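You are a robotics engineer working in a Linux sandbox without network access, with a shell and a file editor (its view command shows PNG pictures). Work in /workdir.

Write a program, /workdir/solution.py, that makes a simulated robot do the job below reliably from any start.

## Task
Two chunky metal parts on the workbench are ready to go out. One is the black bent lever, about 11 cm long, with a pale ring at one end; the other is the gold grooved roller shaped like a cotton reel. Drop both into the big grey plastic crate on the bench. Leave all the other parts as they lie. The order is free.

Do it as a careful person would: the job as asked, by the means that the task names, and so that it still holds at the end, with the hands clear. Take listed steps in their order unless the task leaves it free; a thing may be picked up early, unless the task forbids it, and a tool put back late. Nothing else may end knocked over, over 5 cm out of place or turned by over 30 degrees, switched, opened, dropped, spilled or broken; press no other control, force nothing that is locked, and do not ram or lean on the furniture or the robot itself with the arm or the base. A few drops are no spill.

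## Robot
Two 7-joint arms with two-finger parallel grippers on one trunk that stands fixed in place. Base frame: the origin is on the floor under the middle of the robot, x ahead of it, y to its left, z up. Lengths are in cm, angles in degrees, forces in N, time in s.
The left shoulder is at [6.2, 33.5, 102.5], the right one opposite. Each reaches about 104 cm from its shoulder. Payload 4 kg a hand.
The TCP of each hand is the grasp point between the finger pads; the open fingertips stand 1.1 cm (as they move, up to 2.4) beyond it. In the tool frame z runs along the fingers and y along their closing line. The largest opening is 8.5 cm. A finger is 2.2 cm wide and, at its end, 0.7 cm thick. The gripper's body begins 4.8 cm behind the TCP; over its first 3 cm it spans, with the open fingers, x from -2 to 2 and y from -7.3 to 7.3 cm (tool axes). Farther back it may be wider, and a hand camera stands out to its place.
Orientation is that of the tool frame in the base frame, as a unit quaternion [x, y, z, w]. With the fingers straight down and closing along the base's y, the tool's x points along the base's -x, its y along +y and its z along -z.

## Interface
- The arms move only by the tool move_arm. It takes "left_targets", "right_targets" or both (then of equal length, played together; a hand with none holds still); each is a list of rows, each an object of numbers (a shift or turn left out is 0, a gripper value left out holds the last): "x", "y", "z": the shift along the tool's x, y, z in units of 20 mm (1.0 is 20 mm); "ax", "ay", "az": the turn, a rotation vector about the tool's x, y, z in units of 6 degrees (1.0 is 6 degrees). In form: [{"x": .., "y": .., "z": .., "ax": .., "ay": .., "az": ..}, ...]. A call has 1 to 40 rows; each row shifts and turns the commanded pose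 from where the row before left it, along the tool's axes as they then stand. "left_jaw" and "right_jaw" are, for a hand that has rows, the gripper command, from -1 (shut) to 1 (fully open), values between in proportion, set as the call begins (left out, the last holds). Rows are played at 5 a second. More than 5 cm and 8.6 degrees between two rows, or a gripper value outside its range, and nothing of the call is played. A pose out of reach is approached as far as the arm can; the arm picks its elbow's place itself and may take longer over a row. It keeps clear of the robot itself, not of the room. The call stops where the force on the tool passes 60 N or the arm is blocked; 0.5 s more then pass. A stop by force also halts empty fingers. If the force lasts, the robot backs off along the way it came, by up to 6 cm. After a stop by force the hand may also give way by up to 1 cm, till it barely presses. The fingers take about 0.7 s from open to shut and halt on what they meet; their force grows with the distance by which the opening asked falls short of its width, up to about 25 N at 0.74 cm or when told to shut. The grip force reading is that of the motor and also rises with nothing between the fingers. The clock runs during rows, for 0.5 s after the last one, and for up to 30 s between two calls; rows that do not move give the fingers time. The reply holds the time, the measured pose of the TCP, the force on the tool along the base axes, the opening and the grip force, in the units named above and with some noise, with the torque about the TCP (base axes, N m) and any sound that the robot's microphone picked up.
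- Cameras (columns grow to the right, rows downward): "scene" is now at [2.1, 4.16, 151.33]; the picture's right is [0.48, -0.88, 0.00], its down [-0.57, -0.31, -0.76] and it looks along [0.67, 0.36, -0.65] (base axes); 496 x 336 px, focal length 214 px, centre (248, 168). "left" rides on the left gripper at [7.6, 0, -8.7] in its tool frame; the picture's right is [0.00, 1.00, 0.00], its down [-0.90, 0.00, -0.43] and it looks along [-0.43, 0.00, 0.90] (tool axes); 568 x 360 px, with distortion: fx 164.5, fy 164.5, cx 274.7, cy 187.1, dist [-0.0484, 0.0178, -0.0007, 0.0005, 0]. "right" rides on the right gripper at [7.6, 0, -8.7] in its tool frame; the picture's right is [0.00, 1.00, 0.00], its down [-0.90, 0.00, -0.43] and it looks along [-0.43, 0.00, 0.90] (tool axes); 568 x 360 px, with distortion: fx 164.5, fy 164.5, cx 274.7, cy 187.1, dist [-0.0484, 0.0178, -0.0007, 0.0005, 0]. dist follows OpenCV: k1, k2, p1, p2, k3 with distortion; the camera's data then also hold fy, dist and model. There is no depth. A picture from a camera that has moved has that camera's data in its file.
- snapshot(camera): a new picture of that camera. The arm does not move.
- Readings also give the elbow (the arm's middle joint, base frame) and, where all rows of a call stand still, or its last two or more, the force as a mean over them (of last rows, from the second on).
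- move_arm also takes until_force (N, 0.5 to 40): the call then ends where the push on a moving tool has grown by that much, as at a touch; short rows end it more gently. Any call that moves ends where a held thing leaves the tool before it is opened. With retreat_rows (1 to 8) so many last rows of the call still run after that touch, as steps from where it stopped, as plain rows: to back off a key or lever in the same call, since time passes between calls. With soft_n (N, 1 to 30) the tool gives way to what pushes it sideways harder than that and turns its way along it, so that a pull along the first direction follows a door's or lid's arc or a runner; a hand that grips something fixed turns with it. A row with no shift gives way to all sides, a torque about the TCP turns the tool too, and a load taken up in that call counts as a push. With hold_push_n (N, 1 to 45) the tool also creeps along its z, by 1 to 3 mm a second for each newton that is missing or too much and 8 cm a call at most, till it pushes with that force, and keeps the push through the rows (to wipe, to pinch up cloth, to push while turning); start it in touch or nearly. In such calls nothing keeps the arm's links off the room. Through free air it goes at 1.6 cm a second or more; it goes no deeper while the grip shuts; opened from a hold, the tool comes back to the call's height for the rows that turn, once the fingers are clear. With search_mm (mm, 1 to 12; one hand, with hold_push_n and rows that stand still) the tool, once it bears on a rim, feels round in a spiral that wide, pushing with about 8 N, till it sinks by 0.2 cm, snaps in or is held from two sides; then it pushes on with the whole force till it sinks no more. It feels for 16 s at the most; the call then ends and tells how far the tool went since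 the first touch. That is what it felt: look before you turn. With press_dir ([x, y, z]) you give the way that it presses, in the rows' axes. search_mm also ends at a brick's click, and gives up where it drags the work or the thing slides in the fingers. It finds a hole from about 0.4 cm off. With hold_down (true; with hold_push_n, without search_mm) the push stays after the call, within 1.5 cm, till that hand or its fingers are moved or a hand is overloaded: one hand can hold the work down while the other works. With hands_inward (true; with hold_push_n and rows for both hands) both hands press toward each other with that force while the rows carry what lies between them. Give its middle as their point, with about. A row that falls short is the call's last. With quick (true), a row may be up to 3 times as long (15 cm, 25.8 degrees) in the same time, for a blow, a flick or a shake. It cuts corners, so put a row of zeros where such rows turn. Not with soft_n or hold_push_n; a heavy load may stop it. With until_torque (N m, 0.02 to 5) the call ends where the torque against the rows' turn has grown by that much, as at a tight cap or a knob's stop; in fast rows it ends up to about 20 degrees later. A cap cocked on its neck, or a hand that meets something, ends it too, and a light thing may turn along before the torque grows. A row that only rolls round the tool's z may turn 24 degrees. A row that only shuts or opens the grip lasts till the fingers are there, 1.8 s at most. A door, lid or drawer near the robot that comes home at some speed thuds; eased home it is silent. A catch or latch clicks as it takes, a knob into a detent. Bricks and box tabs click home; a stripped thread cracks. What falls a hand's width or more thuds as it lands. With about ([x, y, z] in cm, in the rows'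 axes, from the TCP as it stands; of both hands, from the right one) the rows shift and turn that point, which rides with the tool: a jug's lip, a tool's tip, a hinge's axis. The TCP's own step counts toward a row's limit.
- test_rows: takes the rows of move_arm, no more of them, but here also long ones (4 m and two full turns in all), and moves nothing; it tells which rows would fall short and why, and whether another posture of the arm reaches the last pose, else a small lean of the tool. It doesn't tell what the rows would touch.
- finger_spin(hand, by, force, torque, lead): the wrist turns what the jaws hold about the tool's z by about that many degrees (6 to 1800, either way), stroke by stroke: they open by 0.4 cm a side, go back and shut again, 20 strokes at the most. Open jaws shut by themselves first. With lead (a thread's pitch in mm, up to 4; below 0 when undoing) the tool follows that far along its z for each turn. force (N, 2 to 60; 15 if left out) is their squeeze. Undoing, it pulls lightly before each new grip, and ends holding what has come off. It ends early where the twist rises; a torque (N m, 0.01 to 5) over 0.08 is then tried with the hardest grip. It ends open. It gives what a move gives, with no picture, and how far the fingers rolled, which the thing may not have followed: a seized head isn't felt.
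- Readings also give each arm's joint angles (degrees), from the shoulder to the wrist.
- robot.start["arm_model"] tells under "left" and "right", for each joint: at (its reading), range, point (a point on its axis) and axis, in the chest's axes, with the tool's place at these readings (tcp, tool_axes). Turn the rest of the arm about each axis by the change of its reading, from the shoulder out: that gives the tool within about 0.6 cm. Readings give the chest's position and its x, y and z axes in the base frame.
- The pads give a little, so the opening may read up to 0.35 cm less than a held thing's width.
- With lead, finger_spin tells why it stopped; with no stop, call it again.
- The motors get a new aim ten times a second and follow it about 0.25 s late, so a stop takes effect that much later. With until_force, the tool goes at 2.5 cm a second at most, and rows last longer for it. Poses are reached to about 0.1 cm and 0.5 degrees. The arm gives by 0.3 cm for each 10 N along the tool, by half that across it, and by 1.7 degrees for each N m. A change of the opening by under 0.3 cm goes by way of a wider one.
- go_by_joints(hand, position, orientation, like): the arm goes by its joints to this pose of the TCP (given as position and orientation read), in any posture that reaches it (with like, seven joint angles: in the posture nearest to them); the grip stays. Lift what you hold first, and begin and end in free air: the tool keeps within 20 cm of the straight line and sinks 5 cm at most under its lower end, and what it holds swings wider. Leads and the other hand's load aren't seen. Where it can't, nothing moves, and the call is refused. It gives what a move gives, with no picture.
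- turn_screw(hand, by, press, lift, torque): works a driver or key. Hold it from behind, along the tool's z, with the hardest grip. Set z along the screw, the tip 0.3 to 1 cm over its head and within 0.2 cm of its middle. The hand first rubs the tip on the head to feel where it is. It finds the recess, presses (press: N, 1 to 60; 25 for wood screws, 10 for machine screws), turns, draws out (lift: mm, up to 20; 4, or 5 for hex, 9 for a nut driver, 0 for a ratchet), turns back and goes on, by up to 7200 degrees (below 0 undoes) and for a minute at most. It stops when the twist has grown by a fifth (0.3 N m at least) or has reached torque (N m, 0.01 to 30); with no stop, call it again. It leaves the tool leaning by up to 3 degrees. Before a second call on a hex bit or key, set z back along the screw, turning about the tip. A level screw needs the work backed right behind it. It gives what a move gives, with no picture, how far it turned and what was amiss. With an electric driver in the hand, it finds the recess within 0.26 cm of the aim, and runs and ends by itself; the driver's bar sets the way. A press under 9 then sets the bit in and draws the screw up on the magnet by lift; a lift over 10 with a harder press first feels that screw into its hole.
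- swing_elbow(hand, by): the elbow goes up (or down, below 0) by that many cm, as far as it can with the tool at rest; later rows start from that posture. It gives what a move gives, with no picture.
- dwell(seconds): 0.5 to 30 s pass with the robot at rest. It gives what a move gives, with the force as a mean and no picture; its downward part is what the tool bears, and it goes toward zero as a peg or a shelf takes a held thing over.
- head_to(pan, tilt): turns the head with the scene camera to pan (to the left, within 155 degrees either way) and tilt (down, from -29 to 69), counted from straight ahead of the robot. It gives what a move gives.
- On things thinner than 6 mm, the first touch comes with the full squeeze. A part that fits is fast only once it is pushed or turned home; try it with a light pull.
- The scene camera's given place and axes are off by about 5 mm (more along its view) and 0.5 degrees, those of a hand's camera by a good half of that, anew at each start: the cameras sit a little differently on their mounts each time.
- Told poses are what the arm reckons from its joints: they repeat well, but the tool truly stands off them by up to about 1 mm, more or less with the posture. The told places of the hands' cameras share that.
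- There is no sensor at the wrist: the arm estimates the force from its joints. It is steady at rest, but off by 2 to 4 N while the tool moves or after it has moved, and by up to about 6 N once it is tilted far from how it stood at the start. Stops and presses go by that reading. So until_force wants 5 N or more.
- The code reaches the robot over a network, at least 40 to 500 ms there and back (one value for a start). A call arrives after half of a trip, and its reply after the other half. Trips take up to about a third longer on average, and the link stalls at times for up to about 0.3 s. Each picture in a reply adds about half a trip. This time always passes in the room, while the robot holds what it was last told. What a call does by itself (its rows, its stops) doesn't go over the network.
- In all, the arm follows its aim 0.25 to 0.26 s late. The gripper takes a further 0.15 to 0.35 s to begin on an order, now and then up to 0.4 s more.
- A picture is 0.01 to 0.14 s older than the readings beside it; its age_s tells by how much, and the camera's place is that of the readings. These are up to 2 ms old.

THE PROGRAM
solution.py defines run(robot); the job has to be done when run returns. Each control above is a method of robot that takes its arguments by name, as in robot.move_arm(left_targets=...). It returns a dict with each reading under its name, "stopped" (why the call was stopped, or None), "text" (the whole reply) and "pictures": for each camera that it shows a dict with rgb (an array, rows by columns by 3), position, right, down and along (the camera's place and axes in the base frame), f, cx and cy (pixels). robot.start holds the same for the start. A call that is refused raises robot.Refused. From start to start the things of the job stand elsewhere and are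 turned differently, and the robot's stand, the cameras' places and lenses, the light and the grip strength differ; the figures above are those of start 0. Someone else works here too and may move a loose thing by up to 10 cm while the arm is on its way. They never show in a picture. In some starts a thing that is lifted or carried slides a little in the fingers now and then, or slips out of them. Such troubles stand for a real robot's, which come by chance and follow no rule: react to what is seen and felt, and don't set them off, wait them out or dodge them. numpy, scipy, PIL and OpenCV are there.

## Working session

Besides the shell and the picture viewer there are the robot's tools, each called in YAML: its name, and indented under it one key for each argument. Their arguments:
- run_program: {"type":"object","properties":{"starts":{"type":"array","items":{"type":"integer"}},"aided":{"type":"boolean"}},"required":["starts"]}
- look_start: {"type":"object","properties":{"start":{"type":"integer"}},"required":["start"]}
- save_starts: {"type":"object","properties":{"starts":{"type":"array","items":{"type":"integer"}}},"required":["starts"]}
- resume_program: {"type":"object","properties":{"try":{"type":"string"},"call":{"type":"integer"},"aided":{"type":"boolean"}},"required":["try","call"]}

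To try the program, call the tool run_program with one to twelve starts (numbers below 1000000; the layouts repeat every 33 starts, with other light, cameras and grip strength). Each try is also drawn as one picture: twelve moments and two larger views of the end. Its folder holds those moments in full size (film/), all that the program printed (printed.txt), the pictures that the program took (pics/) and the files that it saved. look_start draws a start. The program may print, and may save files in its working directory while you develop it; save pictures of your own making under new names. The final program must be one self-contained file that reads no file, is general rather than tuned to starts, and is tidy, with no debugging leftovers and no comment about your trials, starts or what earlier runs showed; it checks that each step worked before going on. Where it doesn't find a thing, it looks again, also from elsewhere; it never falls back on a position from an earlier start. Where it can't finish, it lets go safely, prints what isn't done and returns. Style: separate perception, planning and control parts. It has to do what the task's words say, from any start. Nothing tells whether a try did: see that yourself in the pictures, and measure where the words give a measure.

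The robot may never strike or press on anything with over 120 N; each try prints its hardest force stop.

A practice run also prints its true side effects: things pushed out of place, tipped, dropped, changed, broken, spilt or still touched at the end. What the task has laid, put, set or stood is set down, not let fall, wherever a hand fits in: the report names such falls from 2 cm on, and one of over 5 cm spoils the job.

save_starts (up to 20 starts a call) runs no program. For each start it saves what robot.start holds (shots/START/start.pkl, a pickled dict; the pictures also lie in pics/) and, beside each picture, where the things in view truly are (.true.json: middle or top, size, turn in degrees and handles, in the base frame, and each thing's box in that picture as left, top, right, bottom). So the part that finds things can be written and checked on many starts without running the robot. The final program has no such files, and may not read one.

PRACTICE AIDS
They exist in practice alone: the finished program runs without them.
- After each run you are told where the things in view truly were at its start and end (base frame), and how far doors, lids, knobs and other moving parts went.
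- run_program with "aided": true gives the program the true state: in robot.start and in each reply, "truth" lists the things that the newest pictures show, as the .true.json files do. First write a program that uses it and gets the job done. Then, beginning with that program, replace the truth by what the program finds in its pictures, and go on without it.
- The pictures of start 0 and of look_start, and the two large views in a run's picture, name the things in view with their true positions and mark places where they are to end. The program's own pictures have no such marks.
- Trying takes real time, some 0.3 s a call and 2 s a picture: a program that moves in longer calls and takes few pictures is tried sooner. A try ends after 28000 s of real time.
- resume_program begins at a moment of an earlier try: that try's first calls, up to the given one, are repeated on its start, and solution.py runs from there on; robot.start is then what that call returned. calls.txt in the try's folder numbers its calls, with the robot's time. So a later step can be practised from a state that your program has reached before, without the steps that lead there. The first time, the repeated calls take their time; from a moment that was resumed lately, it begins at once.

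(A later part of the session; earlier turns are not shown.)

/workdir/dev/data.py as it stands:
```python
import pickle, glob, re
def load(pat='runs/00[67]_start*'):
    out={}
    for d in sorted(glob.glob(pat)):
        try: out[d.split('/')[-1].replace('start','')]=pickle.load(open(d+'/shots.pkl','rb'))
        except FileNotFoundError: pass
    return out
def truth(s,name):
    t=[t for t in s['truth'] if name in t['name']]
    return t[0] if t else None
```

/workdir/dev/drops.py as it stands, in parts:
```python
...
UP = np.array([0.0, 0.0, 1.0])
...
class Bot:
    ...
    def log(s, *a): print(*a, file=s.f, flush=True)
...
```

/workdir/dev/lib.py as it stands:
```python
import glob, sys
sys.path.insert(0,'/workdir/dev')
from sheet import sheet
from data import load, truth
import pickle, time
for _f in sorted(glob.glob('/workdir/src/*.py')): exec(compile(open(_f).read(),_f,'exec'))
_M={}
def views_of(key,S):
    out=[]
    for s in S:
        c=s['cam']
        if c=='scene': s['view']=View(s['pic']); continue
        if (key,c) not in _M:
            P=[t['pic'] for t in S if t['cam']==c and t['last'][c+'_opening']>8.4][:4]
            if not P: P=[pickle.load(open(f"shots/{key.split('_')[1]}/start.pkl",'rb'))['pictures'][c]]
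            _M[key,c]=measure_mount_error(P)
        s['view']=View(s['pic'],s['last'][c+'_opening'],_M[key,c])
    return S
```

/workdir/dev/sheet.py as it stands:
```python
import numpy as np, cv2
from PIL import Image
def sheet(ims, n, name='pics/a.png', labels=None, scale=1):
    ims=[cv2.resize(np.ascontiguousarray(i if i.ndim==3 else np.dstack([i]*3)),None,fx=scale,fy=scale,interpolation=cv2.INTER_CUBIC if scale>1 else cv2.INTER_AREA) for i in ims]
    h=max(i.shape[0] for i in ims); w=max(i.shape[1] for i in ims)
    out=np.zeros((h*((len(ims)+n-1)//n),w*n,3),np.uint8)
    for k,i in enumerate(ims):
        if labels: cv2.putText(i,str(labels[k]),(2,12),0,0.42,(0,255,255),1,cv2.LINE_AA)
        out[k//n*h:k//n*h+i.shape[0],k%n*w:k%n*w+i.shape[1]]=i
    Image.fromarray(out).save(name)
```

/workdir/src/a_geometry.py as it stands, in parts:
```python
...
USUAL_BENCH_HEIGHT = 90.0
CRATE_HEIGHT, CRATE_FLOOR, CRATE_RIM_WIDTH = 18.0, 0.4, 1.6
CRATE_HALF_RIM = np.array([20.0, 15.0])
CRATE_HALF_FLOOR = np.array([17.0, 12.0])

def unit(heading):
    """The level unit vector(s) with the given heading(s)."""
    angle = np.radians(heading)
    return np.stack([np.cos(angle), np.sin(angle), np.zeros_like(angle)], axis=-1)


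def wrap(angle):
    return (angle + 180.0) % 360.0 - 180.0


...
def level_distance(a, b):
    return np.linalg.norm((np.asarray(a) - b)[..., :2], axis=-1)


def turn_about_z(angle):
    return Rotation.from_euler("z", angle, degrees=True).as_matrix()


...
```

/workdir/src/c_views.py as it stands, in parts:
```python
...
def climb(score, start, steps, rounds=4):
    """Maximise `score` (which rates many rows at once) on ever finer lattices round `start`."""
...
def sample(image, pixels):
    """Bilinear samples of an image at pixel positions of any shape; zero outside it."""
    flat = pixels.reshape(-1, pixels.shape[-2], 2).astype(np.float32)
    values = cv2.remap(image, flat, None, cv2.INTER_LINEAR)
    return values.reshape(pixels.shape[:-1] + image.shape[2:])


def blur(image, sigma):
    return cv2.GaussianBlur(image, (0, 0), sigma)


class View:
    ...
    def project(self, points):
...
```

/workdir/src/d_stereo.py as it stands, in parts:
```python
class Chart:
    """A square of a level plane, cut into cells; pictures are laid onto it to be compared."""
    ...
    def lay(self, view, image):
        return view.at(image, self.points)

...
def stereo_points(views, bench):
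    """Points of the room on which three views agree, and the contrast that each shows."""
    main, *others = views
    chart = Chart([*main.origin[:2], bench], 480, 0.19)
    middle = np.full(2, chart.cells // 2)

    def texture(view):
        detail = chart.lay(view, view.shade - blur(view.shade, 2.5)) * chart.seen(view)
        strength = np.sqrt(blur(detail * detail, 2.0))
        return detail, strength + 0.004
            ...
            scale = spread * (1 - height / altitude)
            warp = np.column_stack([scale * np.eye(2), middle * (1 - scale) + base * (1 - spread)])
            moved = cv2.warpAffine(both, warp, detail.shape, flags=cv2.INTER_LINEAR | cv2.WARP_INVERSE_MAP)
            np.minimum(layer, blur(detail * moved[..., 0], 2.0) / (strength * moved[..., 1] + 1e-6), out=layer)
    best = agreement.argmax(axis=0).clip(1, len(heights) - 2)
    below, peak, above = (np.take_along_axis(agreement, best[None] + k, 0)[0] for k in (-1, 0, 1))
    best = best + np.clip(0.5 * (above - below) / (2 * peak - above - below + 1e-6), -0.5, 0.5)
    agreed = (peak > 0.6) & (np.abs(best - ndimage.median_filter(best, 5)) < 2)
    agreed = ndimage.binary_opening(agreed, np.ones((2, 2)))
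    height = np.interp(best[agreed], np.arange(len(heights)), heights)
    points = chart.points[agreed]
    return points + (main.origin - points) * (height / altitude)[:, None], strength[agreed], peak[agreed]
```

View /workdir/pics/a.png

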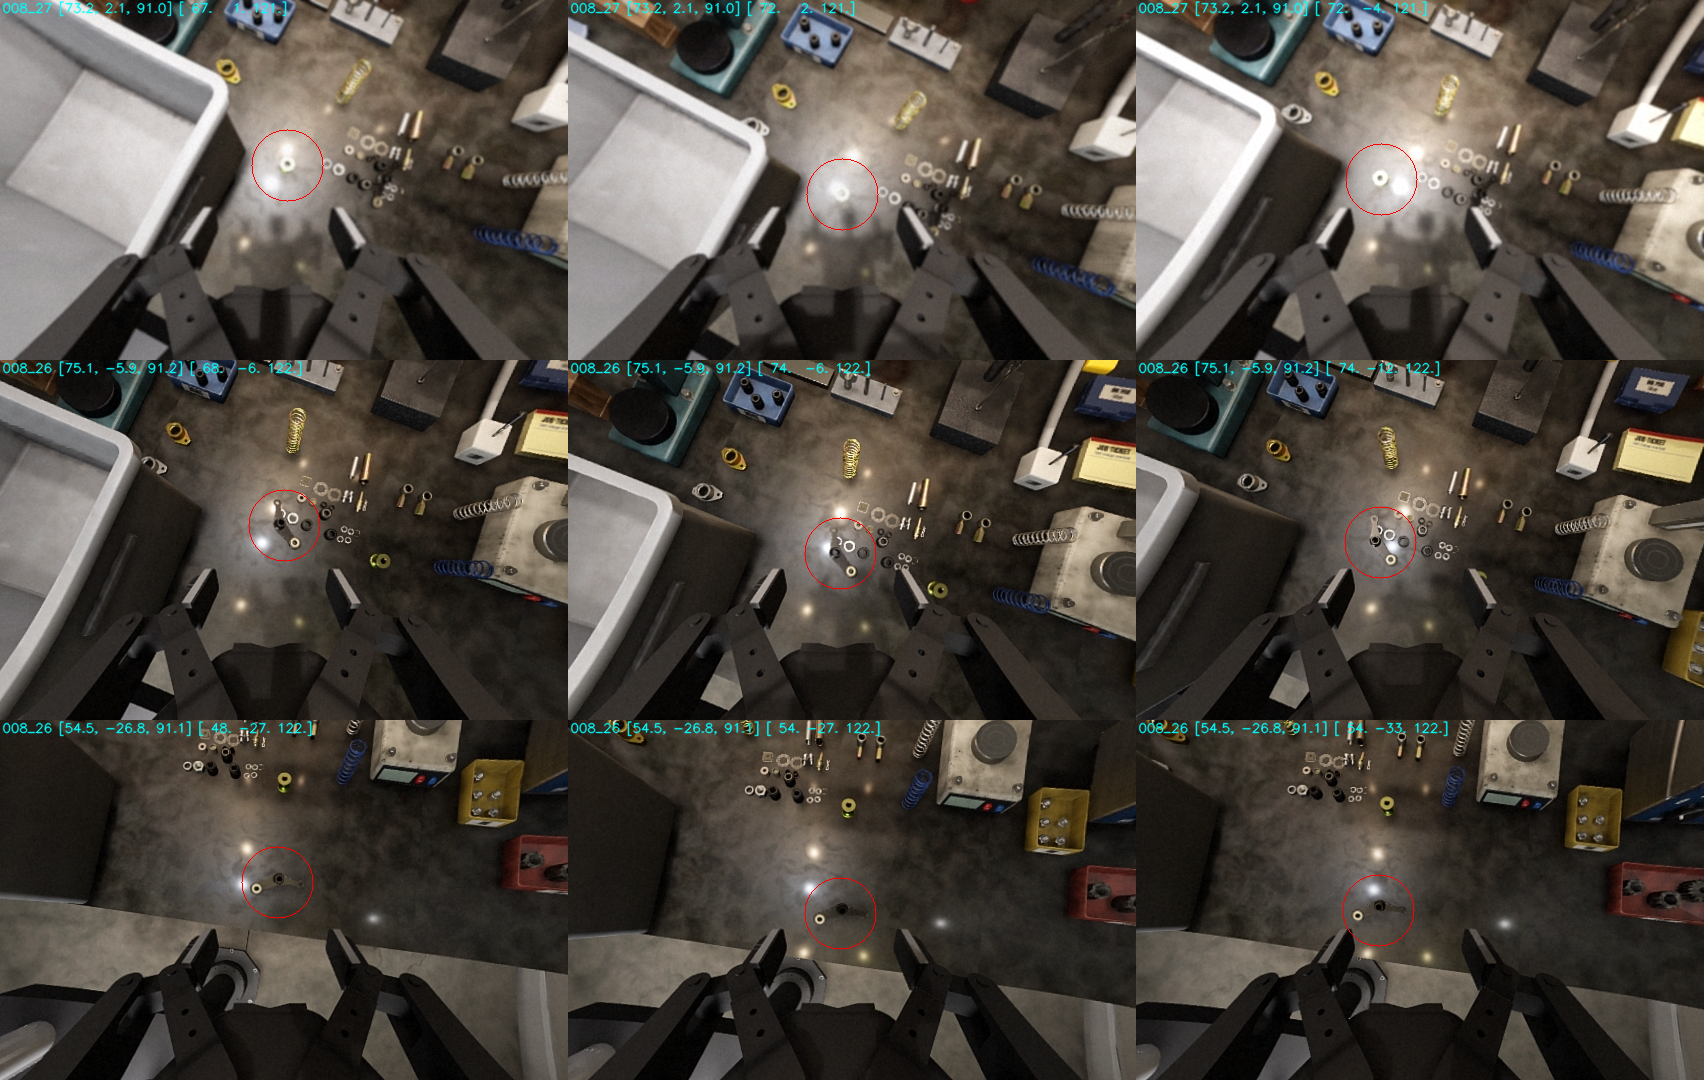

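```bash
cd /workdir && cat > src/b_things.py <<'E'
def circle(x, y, radius, z, count=24):
    return unit(np.linspace(0.0, 360.0, count, endpoint=False)) * radius + [x, y, z]


def drum(x, y, radius, low, high):
    """Corner points of a cylinder along z."""
    return np.vstack([circle(x, y, radius, low), circle(x, y, radius, high)])


def face_ring(x, y, radius, z):
    """Evenly spread points on a round edge that a face shows."""
    return circle(x, y, radius, z, int(30 * radius))


def lever_limb(x, y, radius):
    """The flat, tapering plate from the lever's hub to one of its ends."""
    return np.vstack([drum(*disc, -0.17, 0.17) for disc in np.linspace((0, 0, 1.16), (x, y, radius), 6)])


def rounded_rectangle(half, corner, z):
    """Points about 1 cm apart round a level rectangle with rounded corners."""
    rays = unit(np.arange(7.5, 370.0, 15.0))
    corners = rays * corner + np.sign(rays) * [half[0] - corner, half[1] - corner, 0.0] + UP * z
    way = np.concatenate([[0.0], np.cumsum(level_distance(corners[1:], corners[:-1]))])
    return np.column_stack([np.interp(np.arange(0.0, way[-1]), way, axis) for axis in corners.T])


@dataclass(frozen=True)
class Rest:
    """One way in which a thing can lie."""
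    roll: float
    pitch: float
    round_from_above: bool = False


@dataclass(frozen=True, eq=False)
class Thing:
    """The shape and look of something that has to be found."""
    name: str
    tone: str                   # the map of a View in which it stands out
    bodies: tuple               # convex pieces of that tone
    face_edges: tuple           # closed edges on its upper and lower faces
    rests: tuple
    other_bodies: tuple = ()    # convex pieces of another tone
    lengthwise: float = 0.0     # the heading, in its own frame, along which the pads lie best
    level: float = 1.1          # the height over its support at which pictures are compared
    cell: float = 0.2           # the grain of the search for it

    @cached_property
    def corners(self):
        return np.vstack(self.bodies + self.other_bodies)

    @cached_property
    def radius(self):
        return float(np.linalg.norm(self.corners, axis=1).max())


RING, EYE = (4.5, 1.0), (-3.9, 1.75)
LEVER = Thing(
    name="black lever", tone="dark", lengthwise=-7.0,
    bodies=(lever_limb(*RING, 0.9), lever_limb(*EYE, 0.32), drum(*EYE, 0.75, -0.17, 0.17), drum(0, 0, 0.8, -0.6, 1.85)),
    other_bodies=(drum(*RING, 1.1, -0.4, 0.4),),
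    face_edges=(face_ring(*RING, 0.9, 0.5), face_ring(*RING, 0.4, 0.5), face_ring(*RING, 0.4, -0.5),
                face_ring(0, 0, 0.55, 1.85), face_ring(0, 0, 0.55, -0.6)),
    rests=(Rest(-15, 0), Rest(74, 10), Rest(100, 11), Rest(-134, 0), Rest(-168, 12)))

ROLLER = Thing(
    name="gold roller", tone="gold",
    bodies=tuple(np.vstack([drum(0, 0, 1.35, 0.8 * end, 1.05 * end), drum(0, 0, 0.8, 0, 0.45 * end)]) for end in (1, -1)),
    face_edges=tuple(face_ring(0, 0, radius, z) for radius in (1.35, 0.48) for z in (1.05, -1.05)),
    rests=(Rest(0, 0, round_from_above=True), Rest(90, 0)))

CRATE = Thing(
    name="grey crate", tone="shade", level=CRATE_HEIGHT, cell=0.6,
    bodies=(np.vstack([rounded_rectangle(CRATE_HALF_RIM, 2.5, CRATE_HEIGHT - drop) for drop in (0.0, 1.2)]),
            np.vstack([rounded_rectangle(CRATE_HALF_RIM - 1.2, 1.5, CRATE_HEIGHT),
                       rounded_rectangle(CRATE_HALF_FLOOR, 1.5, 0.0)])),
    face_edges=(rounded_rectangle(CRATE_HALF_RIM, 2.5, CRATE_HEIGHT),
                rounded_rectangle(CRATE_HALF_RIM - CRATE_RIM_WIDTH, 1.5, CRATE_HEIGHT)),
    rests=(Rest(0, 0),))


@dataclass(frozen=True, eq=False)
class Placement:
    """A thing lying in one of its rests; `foot` is the point of the support under its origin."""
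    thing: Thing
    rest: Rest
    foot: np.ndarray
    yaw: float
    score: float = 0.0

    @cached_property
    def axes(self):
        return Rotation.from_euler("xyz", [self.rest.roll, self.rest.pitch, self.yaw], degrees=True).as_matrix()

    @cached_property
    def origin(self):
        return self.foot - UP * (self.thing.corners @ self.axes[2]).min()

    @cached_property
    def corners(self):
        return self.place(self.thing.corners)

    def place(self, points):
        return self.origin + points @ self.axes.T

    def beyond(self, half, points):
        """How far points lie outside a level rectangle about the origin; below 0 inside it."""
        return (np.abs((points - self.origin) @ self.axes[:, :2]) - half).max(axis=-1)


E
cat > src/e_match.py <<'E'
def flat(points):
    """Level coordinates as complex numbers."""
    return points[..., 0] + 1j * points[..., 1]


def outline(placement, eye, height):
    """The edges that a placed thing shows to `eye`, cast onto the level plane at `height`. Gives, as
    complex numbers, the points and what is expected there of the two fields of `edge_fields`."""
    thing, cell = placement.thing, placement.thing.cell / 4

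    def cast(points):
        points = placement.place(points)
        return flat(eye + (points - eye) * ((height - eye[2]) / (points[:, 2] - eye[2]))[:, None])

    def with_normals(loop, span):
        along = np.roll(loop, -span) - np.roll(loop, span)
        return loop, 1j * along / (np.abs(along) + 1e-9)

    shapes = [cast(body) for body in thing.bodies + thing.other_bodies]
    every = np.concatenate(shapes)
    corner = every.real.min() + 1j * every.imag.min() - (2 + 2j) * cell
    canvas = np.zeros((int(np.ptp(every.imag) / cell) + 6, int(np.ptp(every.real) / cell) + 6), np.uint8)
    for index, shape in enumerate(shapes):
        pixels = np.rint(((shape - corner) / cell).view(float).reshape(-1, 2)).astype(np.int32)
        cv2.fillConvexPoly(canvas, cv2.convexHull(pixels), 1 if index < len(thing.bodies) else 2)
    contour = max(cv2.findContours(canvas, cv2.RETR_EXTERNAL, cv2.CHAIN_APPROX_NONE)[0], key=len)[:, 0]
    points, normals = with_normals(corner + flat(contour) * cell, 3)
    edges = [(points[::4], normals[::4], canvas[contour[::4, 1], contour[::4, 0]] == 1)]
    facing = placement.axes[:, 2] @ (eye - placement.origin) / np.linalg.norm(eye - placement.origin)
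    edges += [(*with_normals(cast(loop), 1), np.zeros(len(loop), bool))
              for loop in thing.face_edges if facing * np.sign(loop[0, 2]) > 0.5]
    points, normals, toned = (np.concatenate(column) for column in zip(*edges))
    # Edges of the commonest direction count less, lest any straight line pass for a long thing.
    weights = 1 - LINE_DISCOUNT * (normals ** 2 * np.mean(normals ** 2).conj()).real
    return (points, (1 - TONE_SHARE) * normals ** 2 * weights / weights.sum(),
            TONE_SHARE * normals * weights * toned / weights[toned].sum())


def edge_fields(view, chart, tone):
    """On the chart: the direction of the edges (as a doubled angle), the direction in which `tone` fades,
    both of length near 1 at a clear edge, and where the view sees anything."""
    seen = cv2.erode(chart.seen(view), np.ones((3, 3), np.uint8))
    cells_per_pixel = np.linalg.norm(view.origin - chart.centre) / view.focal[0] / chart.cell

    def fading(image):
        along_x, along_y = np.gradient(blur(chart.lay(view, image), 0.7))
        slope = -(along_x + 1j * along_y) * cells_per_pixel
        noise = max(2 * np.median(np.abs(slope[seen > 0])), 0.01) if seen.any() else 1.0
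        return seen * slope / noise

    plain, toned = fading(view.shade), fading(getattr(view, tone))
    direction = (plain ** 2 + toned ** 2) / (np.abs(plain) ** 2 + np.abs(toned) ** 2 + 2)
    return direction.astype(np.complex64), (toned / np.hypot(np.abs(toned), 1)).astype(np.complex64), seen


def rough_placements(thing, views, centre, span, count):
    """For each rest, the `count` placements within `span` of `centre` whose outlines from above suit best."""
    lift = UP * thing.level
    chart = Chart(centre + lift, fft.next_fast_len(int(2 * (span + thing.radius) / thing.cell)), thing.cell)
    direction, tone, seen = map(sum, zip(*[edge_fields(view, chart, thing.tone) for view in views]))
    seen = np.maximum(seen, min(len(views), 1.5))
    spectra = [fft.fft2(ndimage.gaussian_filter(field / seen, 0.8)) for field in (direction, tone)]
    within = level_distance(chart.points, centre) < span
    found = []
    for rest in thing.rests:
        best, best_yaw = np.full(seen.shape, -1.0), np.zeros(seen.shape)
        for yaw in [0.0] if rest.round_from_above else np.arange(0.0, 360.0, 200 * thing.cell / thing.radius):
            points, *expected = outline(Placement(thing, rest, np.zeros(3), yaw), UP * 1000, thing.level)
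            cells = tuple(np.rint(axis / chart.cell).astype(int) for axis in (points.real, points.imag))
            product = 0
            for spectrum, values in zip(spectra, expected):
                stamp = np.zeros(seen.shape, np.complex64)
                np.add.at(stamp, cells, values)
                product = product + spectrum * fft.fft2(stamp).conj()
            score = fft.ifft2(product).real * within
            best_yaw[score > best] = yaw
            best = np.maximum(best, score)
        peaks = map(tuple, np.argwhere((best == ndimage.maximum_filter(best, 11)) & within))
        for peak in sorted(peaks, key=best.__getitem__, reverse=True)[:count]:
            found.append(Placement(thing, rest, chart.points[peak] - lift, best_yaw[peak], best[peak]))
    return found


def refine_placement(guess, views):
    """The guess, shifted and turned to where its outline suits the views best, with a score up to 1."""
    thing = guess.thing
    chart = Chart(guess.foot + UP * thing.level, int(4 * thing.radius / thing.cell) + 60, thing.cell / 2)
    fields = [edge_fields(view, chart, thing.tone) for view in views]
    fields = [(np.dstack([direction, tone]).view(np.float32), seen) for direction, tone, seen in fields]

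    def agreement(moves):
        spin = np.exp(1j * np.radians(moves[:, 2:]))
        total = in_sight = 0.0
        for (points, direction, tone), (field, seen) in zip(outlines, fields):
            at = (points - flat(guess.foot)) * spin + flat(moves)[:, None] + flat(guess.foot - chart.centre)
            pixels = np.stack([at.imag, at.real], axis=-1) / chart.cell + chart.cells // 2
            found = sample(field, pixels).view(np.complex64).conj()
            total = total + (found[..., 0] * direction * spin ** 2 + found[..., 1] * tone * spin).real.sum(axis=1)
            in_sight = in_sight + sample(seen, pixels).mean(axis=1)
        return total / np.maximum(in_sight, 0.8 * len(views) ** 0.5)

    for step in (1.5 * thing.cell, 0.4 * thing.cell):
        outlines = [outline(guess, view.origin, chart.centre[2]) for view in views]
        turn = 0 if guess.rest.round_from_above else np.degrees(step / thing.radius)
        (x, y, yaw), score = climb(agreement, [0, 0, 0], [step, step, turn], rounds=2)
        guess = replace(guess, foot=guess.foot + [x, y, 0], yaw=guess.yaw + yaw, score=score)
    return guess


def placements(thing, views, centre, span, count):
    """Where the thing may lie within `span` of `centre` (a point of its support), the likeliest first."""
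    found = [refine_placement(guess, views) for guess in rough_placements(thing, views, centre, span, count)]
    return sorted(found, key=lambda placement: -placement.score)


TONE_SHARE, LINE_DISCOUNT = 0.4, 1.0
E
cat >> dev/lib.py <<'E'
def draw(p,v,im=None):
    im=np.array(v.rgb,np.uint8) if im is None else im
    z=p.foot[2]+p.thing.level
    pts,_,t=outline(p,v.origin,z)
    for q,tt in zip(v.project(np.column_stack([pts.real,pts.imag,np.full(len(pts),z)])),t):
        cv2.circle(im,(int(round(q[0])),int(round(q[1]))),0,(255,0,0) if tt else (0,255,0),-1)
    return im
def err(p,t):
    return float(level_distance(p.place(np.array([.58,.73,.42]) if p.thing is LEVER else np.zeros(3)),t['centre'])) if t else 99.
def true_crate(S):
    t=[t for t in (truth(s,'spares box') for s in S) if t][0]
    return Placement(CRATE,CRATE.rests[0],np.array([*t['top'][:2],90.]),t['yaw'])
E
cat > dev/t_crate.py <<'E'
from lib import *
D=load('runs/007*'); ims=[]
for k,S in D.items():
    views_of(k,S); T=true_crate(S); v=S[0]['view']; t0=time.time()
    P=placements(CRATE,[v],np.array([55,0,90.]),70,3); p=P[0]
    o=[refine_placement(p,[s['view']]) for s in S if s['tag'].startswith('over')][:2]+[refine_placement(p,[s['view'] for s in S if s['tag']=='survey'])]
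    print(k,[round(q.score,2) for q in P],round(time.time()-t0,1),[((q.foot-T.foot)[:2].round(1).tolist(),round(float(wrap(2*(q.yaw-T.yaw))/2),1),round(q.score,2)) for q in [p]+o])
    if k in('007_5','007_8'): ims+=[cv2.resize(draw(p,v),(568,360)),draw(T,S[4]['view']),draw(T,[s for s in S if s['tag']=='over0'][0]['view'])]
sheet(ims,3)
E
python dev/t_crate.py
```

```text
007_11 [0.64, 0.41, 0.35] 1.1 [([-2.1, -0.4], -0.0, 0.64), ([-0.3, 0.1], -0.0, 0.58), ([-0.3, 0.1], 0.2, 0.66), ([-0.3, -0.6], 1.3, 0.15)]
007_13 [0.58, 0.4, 0.26] 1.1 [([0.6, -0.4], -0.8, 0.58), ([0.0, 0.1], 0.1, 0.63), ([0.0, 0.1], 0.1, 0.77), ([0.0, -1.0], 1.9, 0.15)]
007_17 [0.61, 0.37, 0.28] 1.0 [([-0.7, 0.3], -0.9, 0.61), ([0.1, 0.2], 0.0, 0.6), ([0.2, -0.1], 0.0, 0.57), ([-0.0, -0.9], 2.2, 0.16)]
007_2 [0.65, 0.43, 0.35] 0.9 [([0.3, -0.4], 0.0, 0.65), ([-0.1, -0.3], -0.2, 0.67), ([0.0, -0.2], 0.2, 0.77), ([-0.5, -1.1], 2.3, 0.12)]
007_25 [0.61, 0.43, 0.33] 1.2 [([1.2, 0.0], 1.0, 0.61), ([0.0, 0.0], 0.3, 0.59), ([0.0, 0.4], -0.8, 0.4), ([-0.3, -0.8], 2.3, 0.12)]
007_3 [0.61, 0.4, 0.36] 0.8 [([0.7, 0.1], 0.1, 0.61), ([0.1, 0.4], 0.1, 0.56), ([0.1, 0.4], 0.1, 0.73), ([0.3, -0.3], -0.3, 0.13)]
007_31 [0.6, 0.44, 0.29] 0.7 [([0.5, 0.5], -0.2, 0.6), ([0.1, 0.1], -0.4, 0.24), ([-0.0, 0.1], 0.0, 0.49), ([-0.2, -0.5], 1.0, 0.11)]
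007_5 [0.62, 0.4, 0.34] 0.8 [([-0.6, -0.2], 1.2, 0.62), ([-0.1, 0.1], 0.1, 0.62), ([0.1, 0.1], 0.1, 0.68), ([0.1, -0.6], 0.6, 0.13)]
007_6 [0.68, 0.36, 0.3] 0.7 [([-1.2, -0.2], 0.0, 0.68), ([0.0, -0.0], 0.2, 0.6), ([0.0, 0.3], -0.6, 0.48), ([0.0, -0.9], 1.4, 0.14)]
007_7 [0.6, 0.36, 0.33] 0.7 [([-0.9, -0.1], -1.1, 0.6), ([-0.3, 0.1], -0.0, 0.56), ([-0.1, -0.1], 0.3, 0.53), ([0.3, -0.5], -0.5, 0.16)]
007_8 [0.68, 0.41, 0.34] 0.8 [([-0.1, -0.7], -0.1, 0.68), ([-3.5, -4.2], -6.6, 0.0), ([0.0, 0.0], 0.4, 0.52), ([-0.1, -1.0], 1.4, 0.07)]
007_9 [0.66, 0.41, 0.34] 0.8 [([0.1, 0.6], 0.9, 0.66), ([0.2, -0.2], 0.1, 0.45), ([0.2, -0.3], 0.3, 0.61), ([0.1, -1.0], 4.0, 0.16)]
```

View /workdir/pics/a.png

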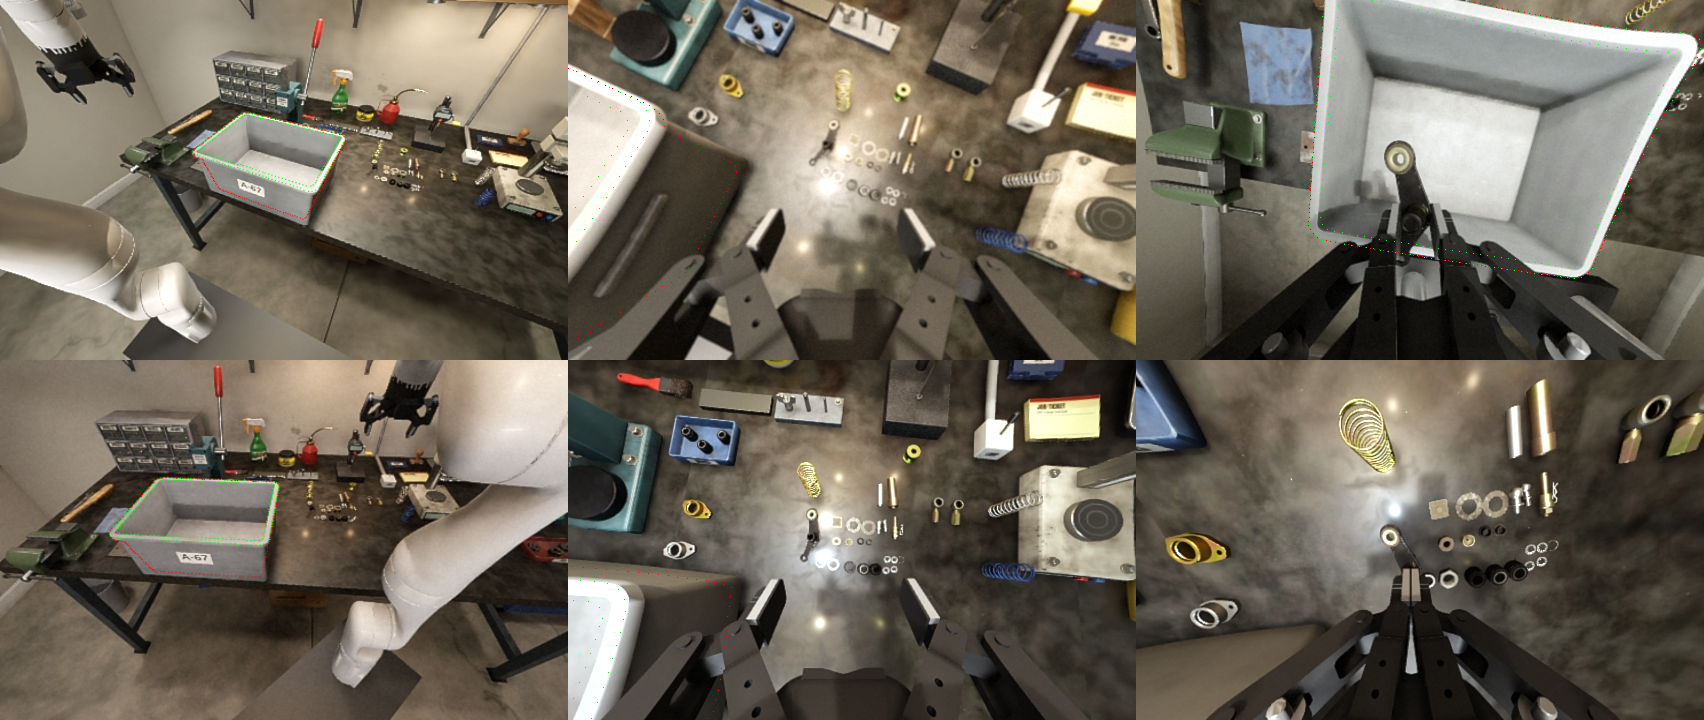

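```bash
cd /workdir && cat > dev/t_crate2.py <<'E'
from lib import *
D=load('runs/007*')
for k,S in D.items(): views_of(k,S)
def mk(f=1.5,w=1.6,o=0,r=2.5,ri=1.5,lip=1.2):
    H=CRATE_HALF_RIM+o
    return replace(CRATE,bodies=(np.vstack([rounded_rectangle(H, r, 18 - d) for d in (0.0, lip)]),np.vstack([rounded_rectangle(H - 1.2, 1.5, 18),rounded_rectangle(CRATE_HALF_RIM-f, 1.5, 0.0)])),face_edges=(rounded_rectangle(H, r, 18),rounded_rectangle(CRATE_HALF_RIM - w, ri, 18)))
for kw in ({},dict(f=1.0),dict(f=2.0),dict(f=2.5),dict(w=1.3),dict(w=1.9),dict(o=.2),dict(o=-.2),dict(r=2.0,ri=0.8)):
    C=mk(**kw); a=[];b=[];e=[]
    for k,S in D.items():
        T=replace(true_crate(S),thing=C); p=refine_placement(T,[S[0]['view']]); a.append(p.score); e.append((p.foot-T.foot)[:2])
        b+=[refine_placement(T,[s['view']]).score for s in S if s['tag'].startswith('done')]
    print(kw,np.mean(a).round(3),np.mean(b).round(3),np.mean(e,0).round(2),np.abs(e).max(0).round(2))
E
python dev/t_crate2.py; cat dev/t_stereo.py
```

```text
{} 0.673 0.609 [-0.18  0.09] [1.26 0.9 ]
{'f': 1.0} 0.661 0.609 [0.04 0.09] [1.35 0.9 ]
{'f': 2.0} 0.674 0.609 [-0.28  0.08] [1.47 0.57]
{'f': 2.5} 0.646 0.609 [-0.19 -0.04] [1.71 0.57]
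{'w': 1.3} 0.691 0.619 [-0.18  0.03] [1.14 0.78]
{'w': 1.9} 0.653 0.576 [-0.1   0.21] [1.26 0.9 ]
{'o': 0.2} 0.682 0.51 [-0.19  0.11] [1.26 0.78]
{'o': -0.2} 0.641 0.633 [-0.06  0.06] [1.44 0.9 ]
{'r': 2.0, 'ri': 0.8} 0.675 0.606 [-0.17  0.1 ] [1.26 0.9 ]
from lib import *
D=load('runs/007*'); ims=[];L=[]
for k,S in D.items():
    views_of(k,S); V=[s['view'] for s in S if s['tag']=='survey']; V=[V[1],V[0],V[2]]
    t=time.time(); P,C,Q=stereo_points(V,90.0); t=time.time()-t
    lv=[truth(s,'bell') for s in S if truth(s,'bell')][0]
    P=(P-np.array([*lv['centre'][:2],90]))@turn_about_z(lv['yaw']+90)
    near=(abs(P[:,2])<1.5)&(np.hypot(P[:,0],P[:,1]+5)<25)&(C<0.06)
    sp=P[(np.hypot(P[:,0]-9,P[:,1]-.5)<2.2)&(P[:,2]>.8)]
    print(k,round(t,1),len(P),near.sum(),np.percentile(P[near,2],[25,50,75]).round(2),'spring',np.histogram(sp[:,2],np.arange(1,11))[0])
    if len(ims)<8:
        im=np.zeros((440,440,3),np.uint8)
        m=(P[:,2]>-1); P=P[m];C=C[m]; o=np.argsort(P[:,2]); P=P[o];C=C[o]
        col=cv2.applyColorMap(np.clip(P[:,2]*25+20,0,255).astype(np.uint8)[:,None],cv2.COLORMAP_TURBO)[:,0,::-1]*np.where(C>0.06,1,0.45)[:,None]
        for p,c in zip(P,col): cv2.circle(im,(int(190-p[1]*6),int(220-p[0]*6)),1,c.tolist(),-1)
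        ims.append(im);L.append(k)
sheet(ims,4,labels=L)
```

```bash
cd /workdir && sed -i 's/18.0, 0.4, 1.6/18.0, 0.4, 1.4/; s/np.array(\[17.0, 12.0\])/np.array([18.3, 13.3])/' src/a_geometry.py && python - <<'E'
s=open('src/d_stereo.py').read()
s=s.replace('''    """Points of the room on which three views agree, and the contrast that each shows."""''','''    """Points of the room on which three views agree, from about the height `bench` upward."""''')
s=s.replace('''    agreed = ndimage.binary_opening(agreed, np.ones((2, 2)))
''','''    # A window takes its height from its strongest edge, so only the cells on that edge are kept.
    edge = np.hypot(*np.gradient(chart.lay(main, main.shade))) * chart.seen(main)
    agreed = ndimage.binary_opening(agreed, np.ones((3, 3))) & (edge > 0.5 * ndimage.maximum_filter(edge, 13))
''')
s=s.replace('''    points = chart.points[agreed]
    return points + (main.origin - points) * (height / altitude)[:, None], strength[agreed], peak[agreed]
''','''    points = chart.points[agreed] + (main.origin - chart.points[agreed]) * (height / altitude)[:, None]
    return points[cKDTree(points).query_ball_point(points, 1.0, return_length=True) >= 8]


def bench_height(points, spot):
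    """The height of the lowest level that many of the points round `spot` share."""
    heights = points[(level_distance(points, spot) < 25) & (np.abs(points[:, 2] - spot[2]) < 8), 2]
    if len(heights) < 200:
        return spot[2]
    levels = spot[2] + np.arange(-8.0, 8.0, 0.1)
    commonest = levels[np.argmax((np.abs(heights - levels[:, None]) < 0.3).sum(axis=1))]
    return float(np.median(heights[np.abs(heights - commonest) < 0.5]))


''').replace("The height of the lowest level that many of the points round `spot` share.","The height that most of the points round `spot` share.")
open('src/d_stereo.py','w').write(s)
E
cat > dev/t_stereo.py <<'E'
from lib import *
D=load('runs/007*'); ims=[];L=[]
for k,S in D.items():
    views_of(k,S); V=[s['view'] for s in S if s['tag']=='survey']; V=[V[1],V[0],V[2]]
    t=time.time(); P=stereo_points(V,90.0); t=time.time()-t
    lv=[truth(s,'bell') for s in S if truth(s,'bell')][0]; c=np.array([*lv['centre'][:2],90])
    b=bench_height(P,c)
    P=(P-c)@turn_about_z(lv['yaw']+90)
    sp=P[(np.hypot(P[:,0]-9,P[:,1]-.5)<2.2)&(P[:,2]>.8)]
    print(k,round(t,1),len(P),round(b,2),'spring',np.histogram(sp[:,2],np.arange(1,11))[0])
    im=np.zeros((400,440,3),np.uint8)
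    m=(P[:,2]>-1); P=P[m]; P=P[np.argsort(P[:,2])]
    col=cv2.applyColorMap(np.clip(P[:,2]*25+20,0,255).astype(np.uint8)[:,None],cv2.COLORMAP_TURBO)[:,0,::-1]*np.where(P[:,2]+90-b>0.5,1,0.25)[:,None]
    for p,c in zip(P,col): cv2.circle(im,(int(190-p[1]*6),int(220-p[0]*6)),1,c.tolist(),-1)
    ims.append(im);L.append(k)
sheet(ims,4,labels=L)
E
python dev/t_stereo.py
```

```text
007_11 2.0 16773 89.99 spring [ 0  5 12  0  0  0 47  1  0]
007_13 2.2 16248 89.97 spring [ 0  0  0  0  0  4 81  0  0]
007_17 2.0 17367 89.94 spring [ 0  0  3 12  0 10 81  0  0]
007_2 2.0 18398 90.0 spring [ 0  0  2  0  0  2 87 24  0]
007_25 1.7 11543 89.97 spring [ 2  0  0  5 15  0 63  0  0]
007_3 1.7 12955 90.11 spring [ 0  0  0  0  0  0  6 47  0]
007_31 1.6 14264 89.88 spring [ 0  8  1  3  6  0 50  0  0]
007_5 1.9 15874 89.98 spring [11 18  2  0 19  6 46  0  0]
007_6 1.7 20974 89.85 spring [ 0 26 11  0 32 10 70  6  0]
007_7 1.6 18200 89.92 spring [ 0  3  6  0  0  0 46  0  0]
007_8 1.5 17552 90.01 spring [ 0  0  0  0  0  0 19  1  0]
007_9 1.7 15759 89.94 spring [11  3  0  0 12 13 83  1  0]
```

View /workdir/pics/a.png

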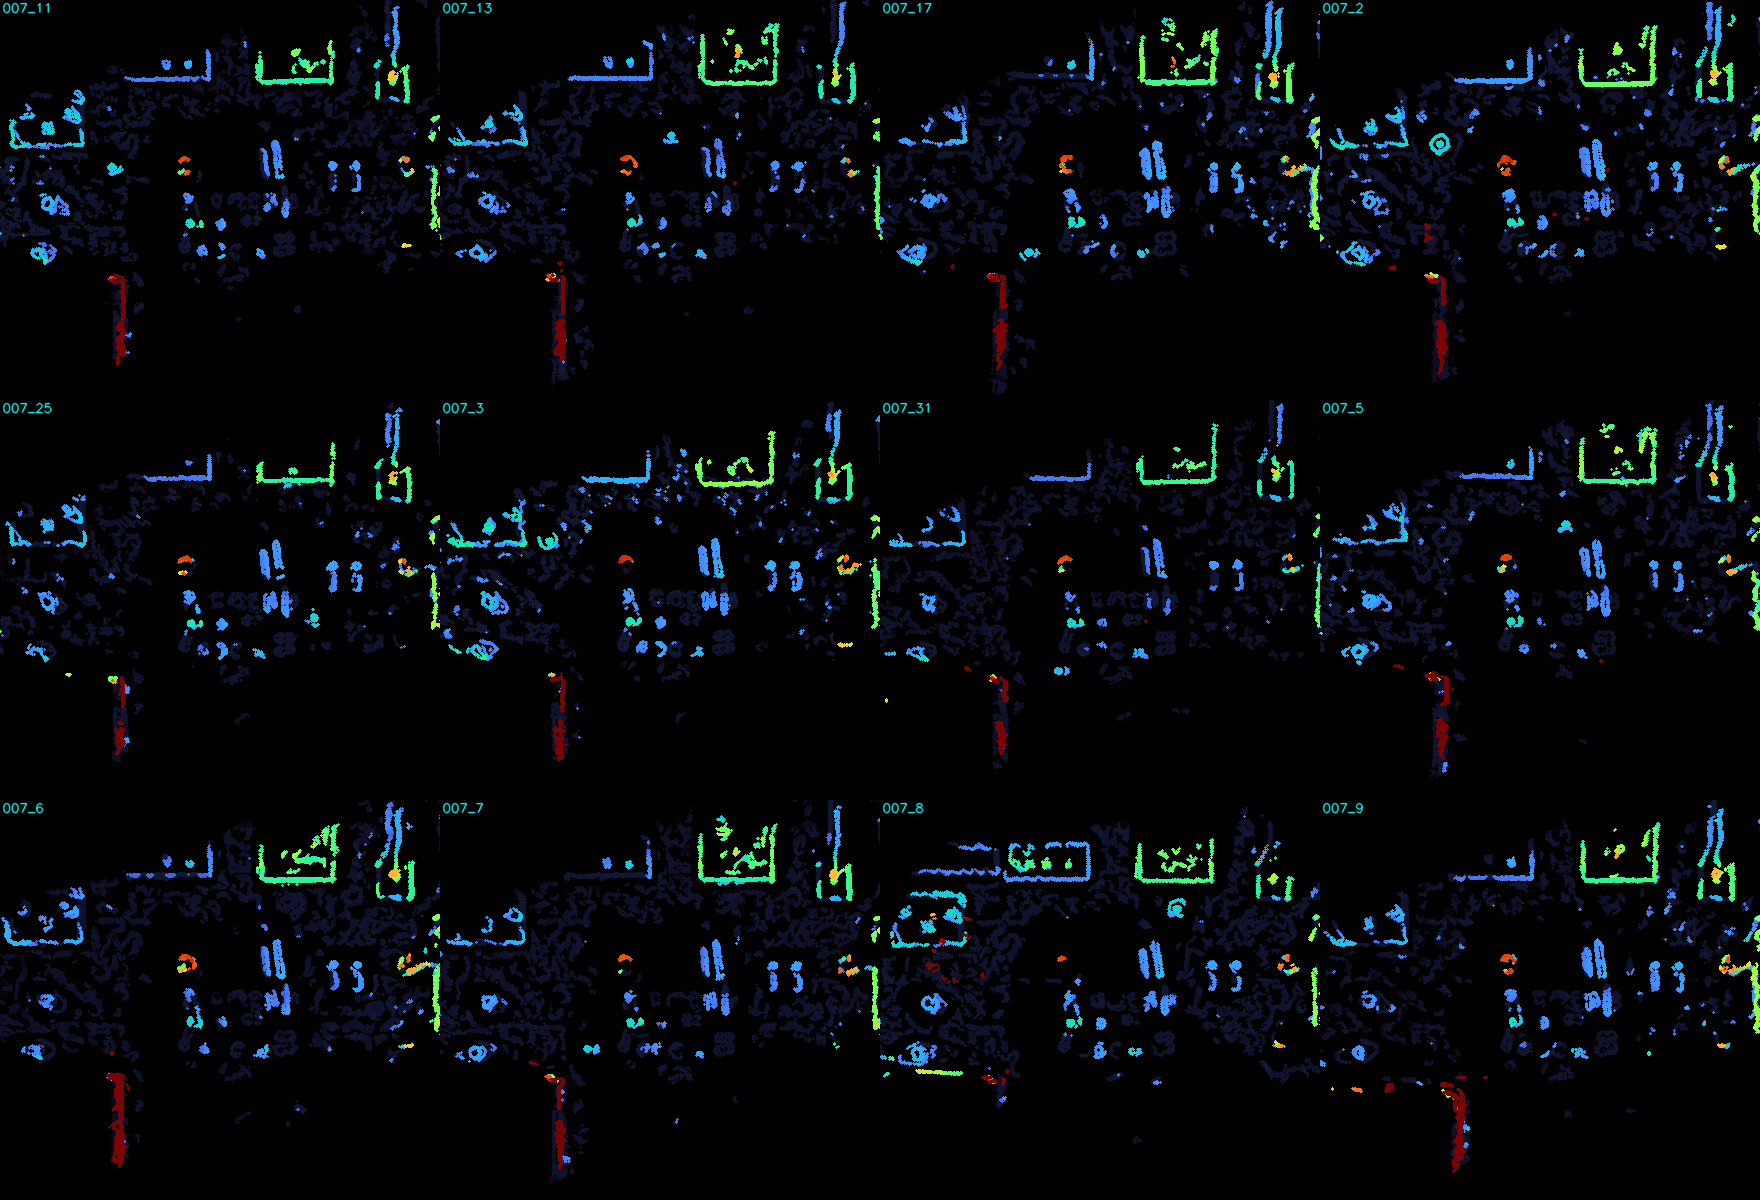

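```bash
cd /workdir && cat > dev/t_stereo2.py <<'E'
from lib import *
from multiprocessing import Pool
cv2.setNumThreads(1)
D=load('runs/007*'); D.update(load('runs/008*')); cases=[]
for k,S in D.items():
    views_of(k,S)
    lv=[truth(s,'bell') for s in S if truth(s,'bell')][0]
    for tag in ('survey','drop0_0'):
        V=[s['view'] for s in S if s['tag']==tag]
        if V: cases.append((k,[V[1],V[0],V[2]],lv))
print({t['name']:(t['centre'],t['size']) for S in D.values() for s in S for t in s['truth'] if 'spring' in t['name']})
def stereo(views,bench,win=2.0,hp=2.5,chroma=0.0,pre=0):
    main, *others = views
    chart = Chart([*main.origin[:2], bench], 360, 0.19)
    middle = np.full(2, chart.cells // 2)
    def texture(view):
        im=view.shade
        if chroma:
            l=np.log(blur(view.rgb,0.8)+20); im=im+chroma*(l[...,1]-l[...,2])
        if pre: im=blur(im,pre)
        detail = chart.lay(view, im - blur(im, hp)) * chart.seen(view)
        return detail, blur(detail * detail, win)+0.004**2
    (detail, energy), *rest = map(texture, views)
    altitude = main.origin[2] - bench
    parallaxes = np.arange(-0.98, 1.9, 0.02)
    heights = altitude * parallaxes / (1 + parallaxes)
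    agreement = np.ones((len(heights), chart.cells, chart.cells), np.float32)
    for view, both in zip(others, rest):
        both = np.dstack(both)
        base = (view.origin - main.origin)[1::-1] / chart.cell
        for layer, height in zip(agreement, heights):
            spread = 1 / (1 - height / (view.origin[2] - bench))
            scale = spread * (1 - height / altitude)
            warp = np.column_stack([scale * np.eye(2), middle * (1 - scale) + base * (1 - spread)])
            moved = cv2.warpAffine(both, warp, detail.shape, flags=cv2.INTER_LINEAR | cv2.WARP_INVERSE_MAP)
            np.minimum(layer, 2*blur(detail * moved[..., 0], win) / (energy + moved[..., 1]), out=layer)
    best = agreement.argmax(axis=0); peak=agreement.max(0); h=heights[best]
    pts=chart.points + (main.origin - chart.points) * (h / altitude)[..., None]
    edge = np.hypot(*np.gradient(chart.lay(main, main.shade))) * chart.seen(main)
    allseen=np.min([chart.seen(v) for v in views],0)
    return pts,peak,np.sqrt(energy),np.abs(best - ndimage.median_filter(best, 5)),edge/(ndimage.maximum_filter(edge, 13)+1e-6),allseen
def job(a):
    (k,V,lv),kw=cases[a[0]],a[1]
    pts,peak,st,med,er,allseen=stereo(V,90.,**kw)
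    pts=(pts-[*lv['centre'][:2],90])@turn_about_z(lv['yaw']+90); out=[]
    for th,s0,op,n in F:
        m=ndimage.binary_opening((peak>th)&(med<2),np.ones((op,op)))&(er>.45)&(st>s0)&(pts[...,2]>3.5)
        P=pts[m]; P=P[cKDTree(P).query_ball_point(P,1.0,return_length=True)>=n]
        sp=P[(np.hypot(P[:,0]-9,P[:,1]-.5)<3)&(P[:,2]>4.5)&(P[:,2]<11)]
        cov=cKDTree(sp[:,:2]).query(circle(9,.5,1.3,0)[:,:2])[0].max() if len(sp) else 9
        fa=((P[:,0]>-6)&(P[:,0]<18)&(P[:,1]>-28)&(P[:,1]<14)&(np.hypot(P[:,0]-9,P[:,1]-.5)>3.5)).sum()
        out.append((cov,fa))
    return out
F=[(.6,.02,3,8),(.6,.02,2,8),(.5,.03,2,10),(.4,.04,2,10),(.4,.04,3,10),(.3,.05,3,12)]
with Pool(2) as pool:
  for kw in ({},dict(chroma=1.0),dict(chroma=2.0),dict(hp=4.0),dict(hp=4.0,chroma=1.0),dict(pre=0.8,hp=4.0,chroma=1.0),dict(win=3.0,hp=4.0,chroma=1.0)):
    R=np.array(pool.map(job,[(i,kw) for i in range(len(cases))]))
    print(kw,' | '.join(f"{R[:,i,0].mean():.1f} {R[:,i,0].max():.1f} f{(R[:,i,1]>0).sum()}" for i in range(len(F))),flush=True)
E
time python dev/t_stereo2.py
```

```text
Traceback (most recent call last):
  File "/workdir/dev/t_stereo2.py", line 11, in <module>
    print({t['name']:(t['centre'],t['size']) for S in D.values() for s in S for t in s['truth'] if 'spring' in t['name']})
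                                  ~^^^^^^^^
KeyError: 'size'

real	0m8.891s
user	0m4.085s
sys	0m3.198s
```

```bash
cd /workdir && sed -i "s/(t\['centre'\],t\['size'\])/(t.get('centre'),t.get('size'))/" dev/t_stereo2.py && time python dev/t_stereo2.py
```

```text
{'gold coil spring end': ([91.1, -1.6, 95.9], None), 'gold coil spring': ([91.1, -1.6, 92.0], [2.7, 2.7, 3.9]), 'blue coil spring end': ([79.0, -37.5, 95.1], None), 'blue coil spring': ([79.0, -37.5, 91.7], [2.8, 2.8, 3.4]), 'silver coil spring end': ([91.0, -38.5, 95.4], None), 'silver coil spring': ([91.0, -38.5, 91.8], [2.6, 2.6, 3.6])}
{} 1.4 2.2 f6 | 1.3 2.2 f8 | 1.0 2.1 f8 | 0.8 1.5 f9 | 0.8 1.5 f9 | 0.8 1.7 f6
{'chroma': 1.0} 1.4 2.3 f7 | 1.2 2.0 f9 | 0.9 1.6 f8 | 0.8 1.5 f8 | 0.9 1.5 f5 | 1.4 9.0 f4
{'chroma': 2.0} 1.1 1.7 f6 | 1.1 1.7 f8 | 0.9 1.7 f8 | 0.9 1.5 f8 | 0.9 1.5 f5 | 0.9 1.5 f5
{'hp': 4.0} 1.1 2.1 f11 | 1.1 2.0 f13 | 0.8 1.8 f14 | 0.7 1.0 f16 | 0.8 1.6 f15 | 0.8 1.1 f12
{'hp': 4.0, 'chroma': 1.0} 1.2 2.0 f12 | 1.1 2.0 f14 | 0.9 1.4 f14 | 0.8 1.3 f14 | 0.8 1.3 f14 | 0.8 1.4 f13
{'pre': 0.8, 'hp': 4.0, 'chroma': 1.0} 1.0 1.5 f15 | 0.9 1.5 f15 | 0.8 1.3 f15 | 0.8 1.3 f16 | 0.8 1.3 f16 | 1.0 2.0 f13
{'win': 3.0, 'hp': 4.0, 'chroma': 1.0} 1.8 9.0 f5 | 1.8 9.0 f7 | 1.1 2.0 f11 | 0.9 1.7 f14 | 0.9 1.7 f13 | 0.9 1.3 f11
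real	0m49.139s
user	1m15.048s
sys	0m6.488s
```

```bash
cd /workdir && python - <<'E'
s=open('dev/t_stereo2.py').read()
s=s[:s.index('def job')]+'''
ims=[];L=[]
for k,V,lv in cases:
    pts,peak,st,med,er,allseen=stereo(V,90.,chroma=1.5)
    pts=(pts-[*lv['centre'][:2],90])@turn_about_z(lv['yaw']+90)
    m=ndimage.binary_opening((peak>.4)&(med<2),np.ones((3,3)))&(er>.45)&(st>.045)&(pts[...,2]>.5)
    P=pts[m]; n=cKDTree(P).query_ball_point(P,1.0,return_length=True); g=n>=10
    fa=g&(P[:,2]>3.5)&(P[:,0]>-6)&(P[:,0]<18)&(P[:,1]>-28)&(P[:,1]<20)&(np.hypot(P[:,0]-9,P[:,1]-.5)>3.5)
    seen=set()
    for p,a,b,c,d in zip(P[fa],peak[m][fa],st[m][fa],allseen[m][fa],n[fa]):
        key=tuple((p/4).round())
        if key not in seen: seen.add(key); print(k,p.round(1),a.round(2),b.round(2),c,d)
    sp=g&(np.hypot(P[:,0]-9,P[:,1]-.5)<3)&(P[:,2]>4.5); print(k,'spring',sp.sum(),np.median(n[sp]),P[sp,2].max().round(1))
'''
open('dev/t_stereo3.py','w').write(s)
E
python dev/t_stereo3.py | tail -n +2
```

```text
007_11 [ 4.5 -1.4  8.6] 0.44 0.11 1.0 19
007_11 [ 4.8 -2.1  8.6] 0.52 0.13 1.0 19
007_11 spring 116 26.0 8.3
007_13 spring 104 34.0 7.8
007_17 [ 6.1 -1.7  7.3] 0.72 0.1 1.0 12
007_17 spring 248 42.0 8.4
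007_2 spring 210 31.0 8.4
007_25 [ -1.5 -23.5  11.6] 0.66 0.06 1.0 10
007_25 spring 172 34.0 8.0
007_3 spring 129 35.0 8.5
007_31 spring 133 25.0 8.0
007_5 spring 127 23.0 8.8
007_6 spring 165 38.0 7.8
007_7 spring 120 29.5 7.8
007_8 spring 95 20.0 8.1
007_9 spring 156 31.0 8.2
008_26 [-4.   7.4 20.1] 0.53 0.09 1.0 14
008_26 spring 87 22.0 8.4
008_27 spring 28 12.5 8.3
008_59 [-3.9  7.7 19.4] 0.59 0.05 1.0 21
008_59 [-2.4 -5.  18.7] 0.43 0.22 0.0 20
008_59 [-1.9  7.2 20.2] 0.48 0.05 1.0 23
008_59 [-2.  -5.1 18.7] 0.54 0.22 0.0 20
008_59 spring 120 30.5 8.3
008_60 [-4.   7.5 19.6] 0.65 0.08 1.0 10
008_60 spring 101 25.0 7.9
```

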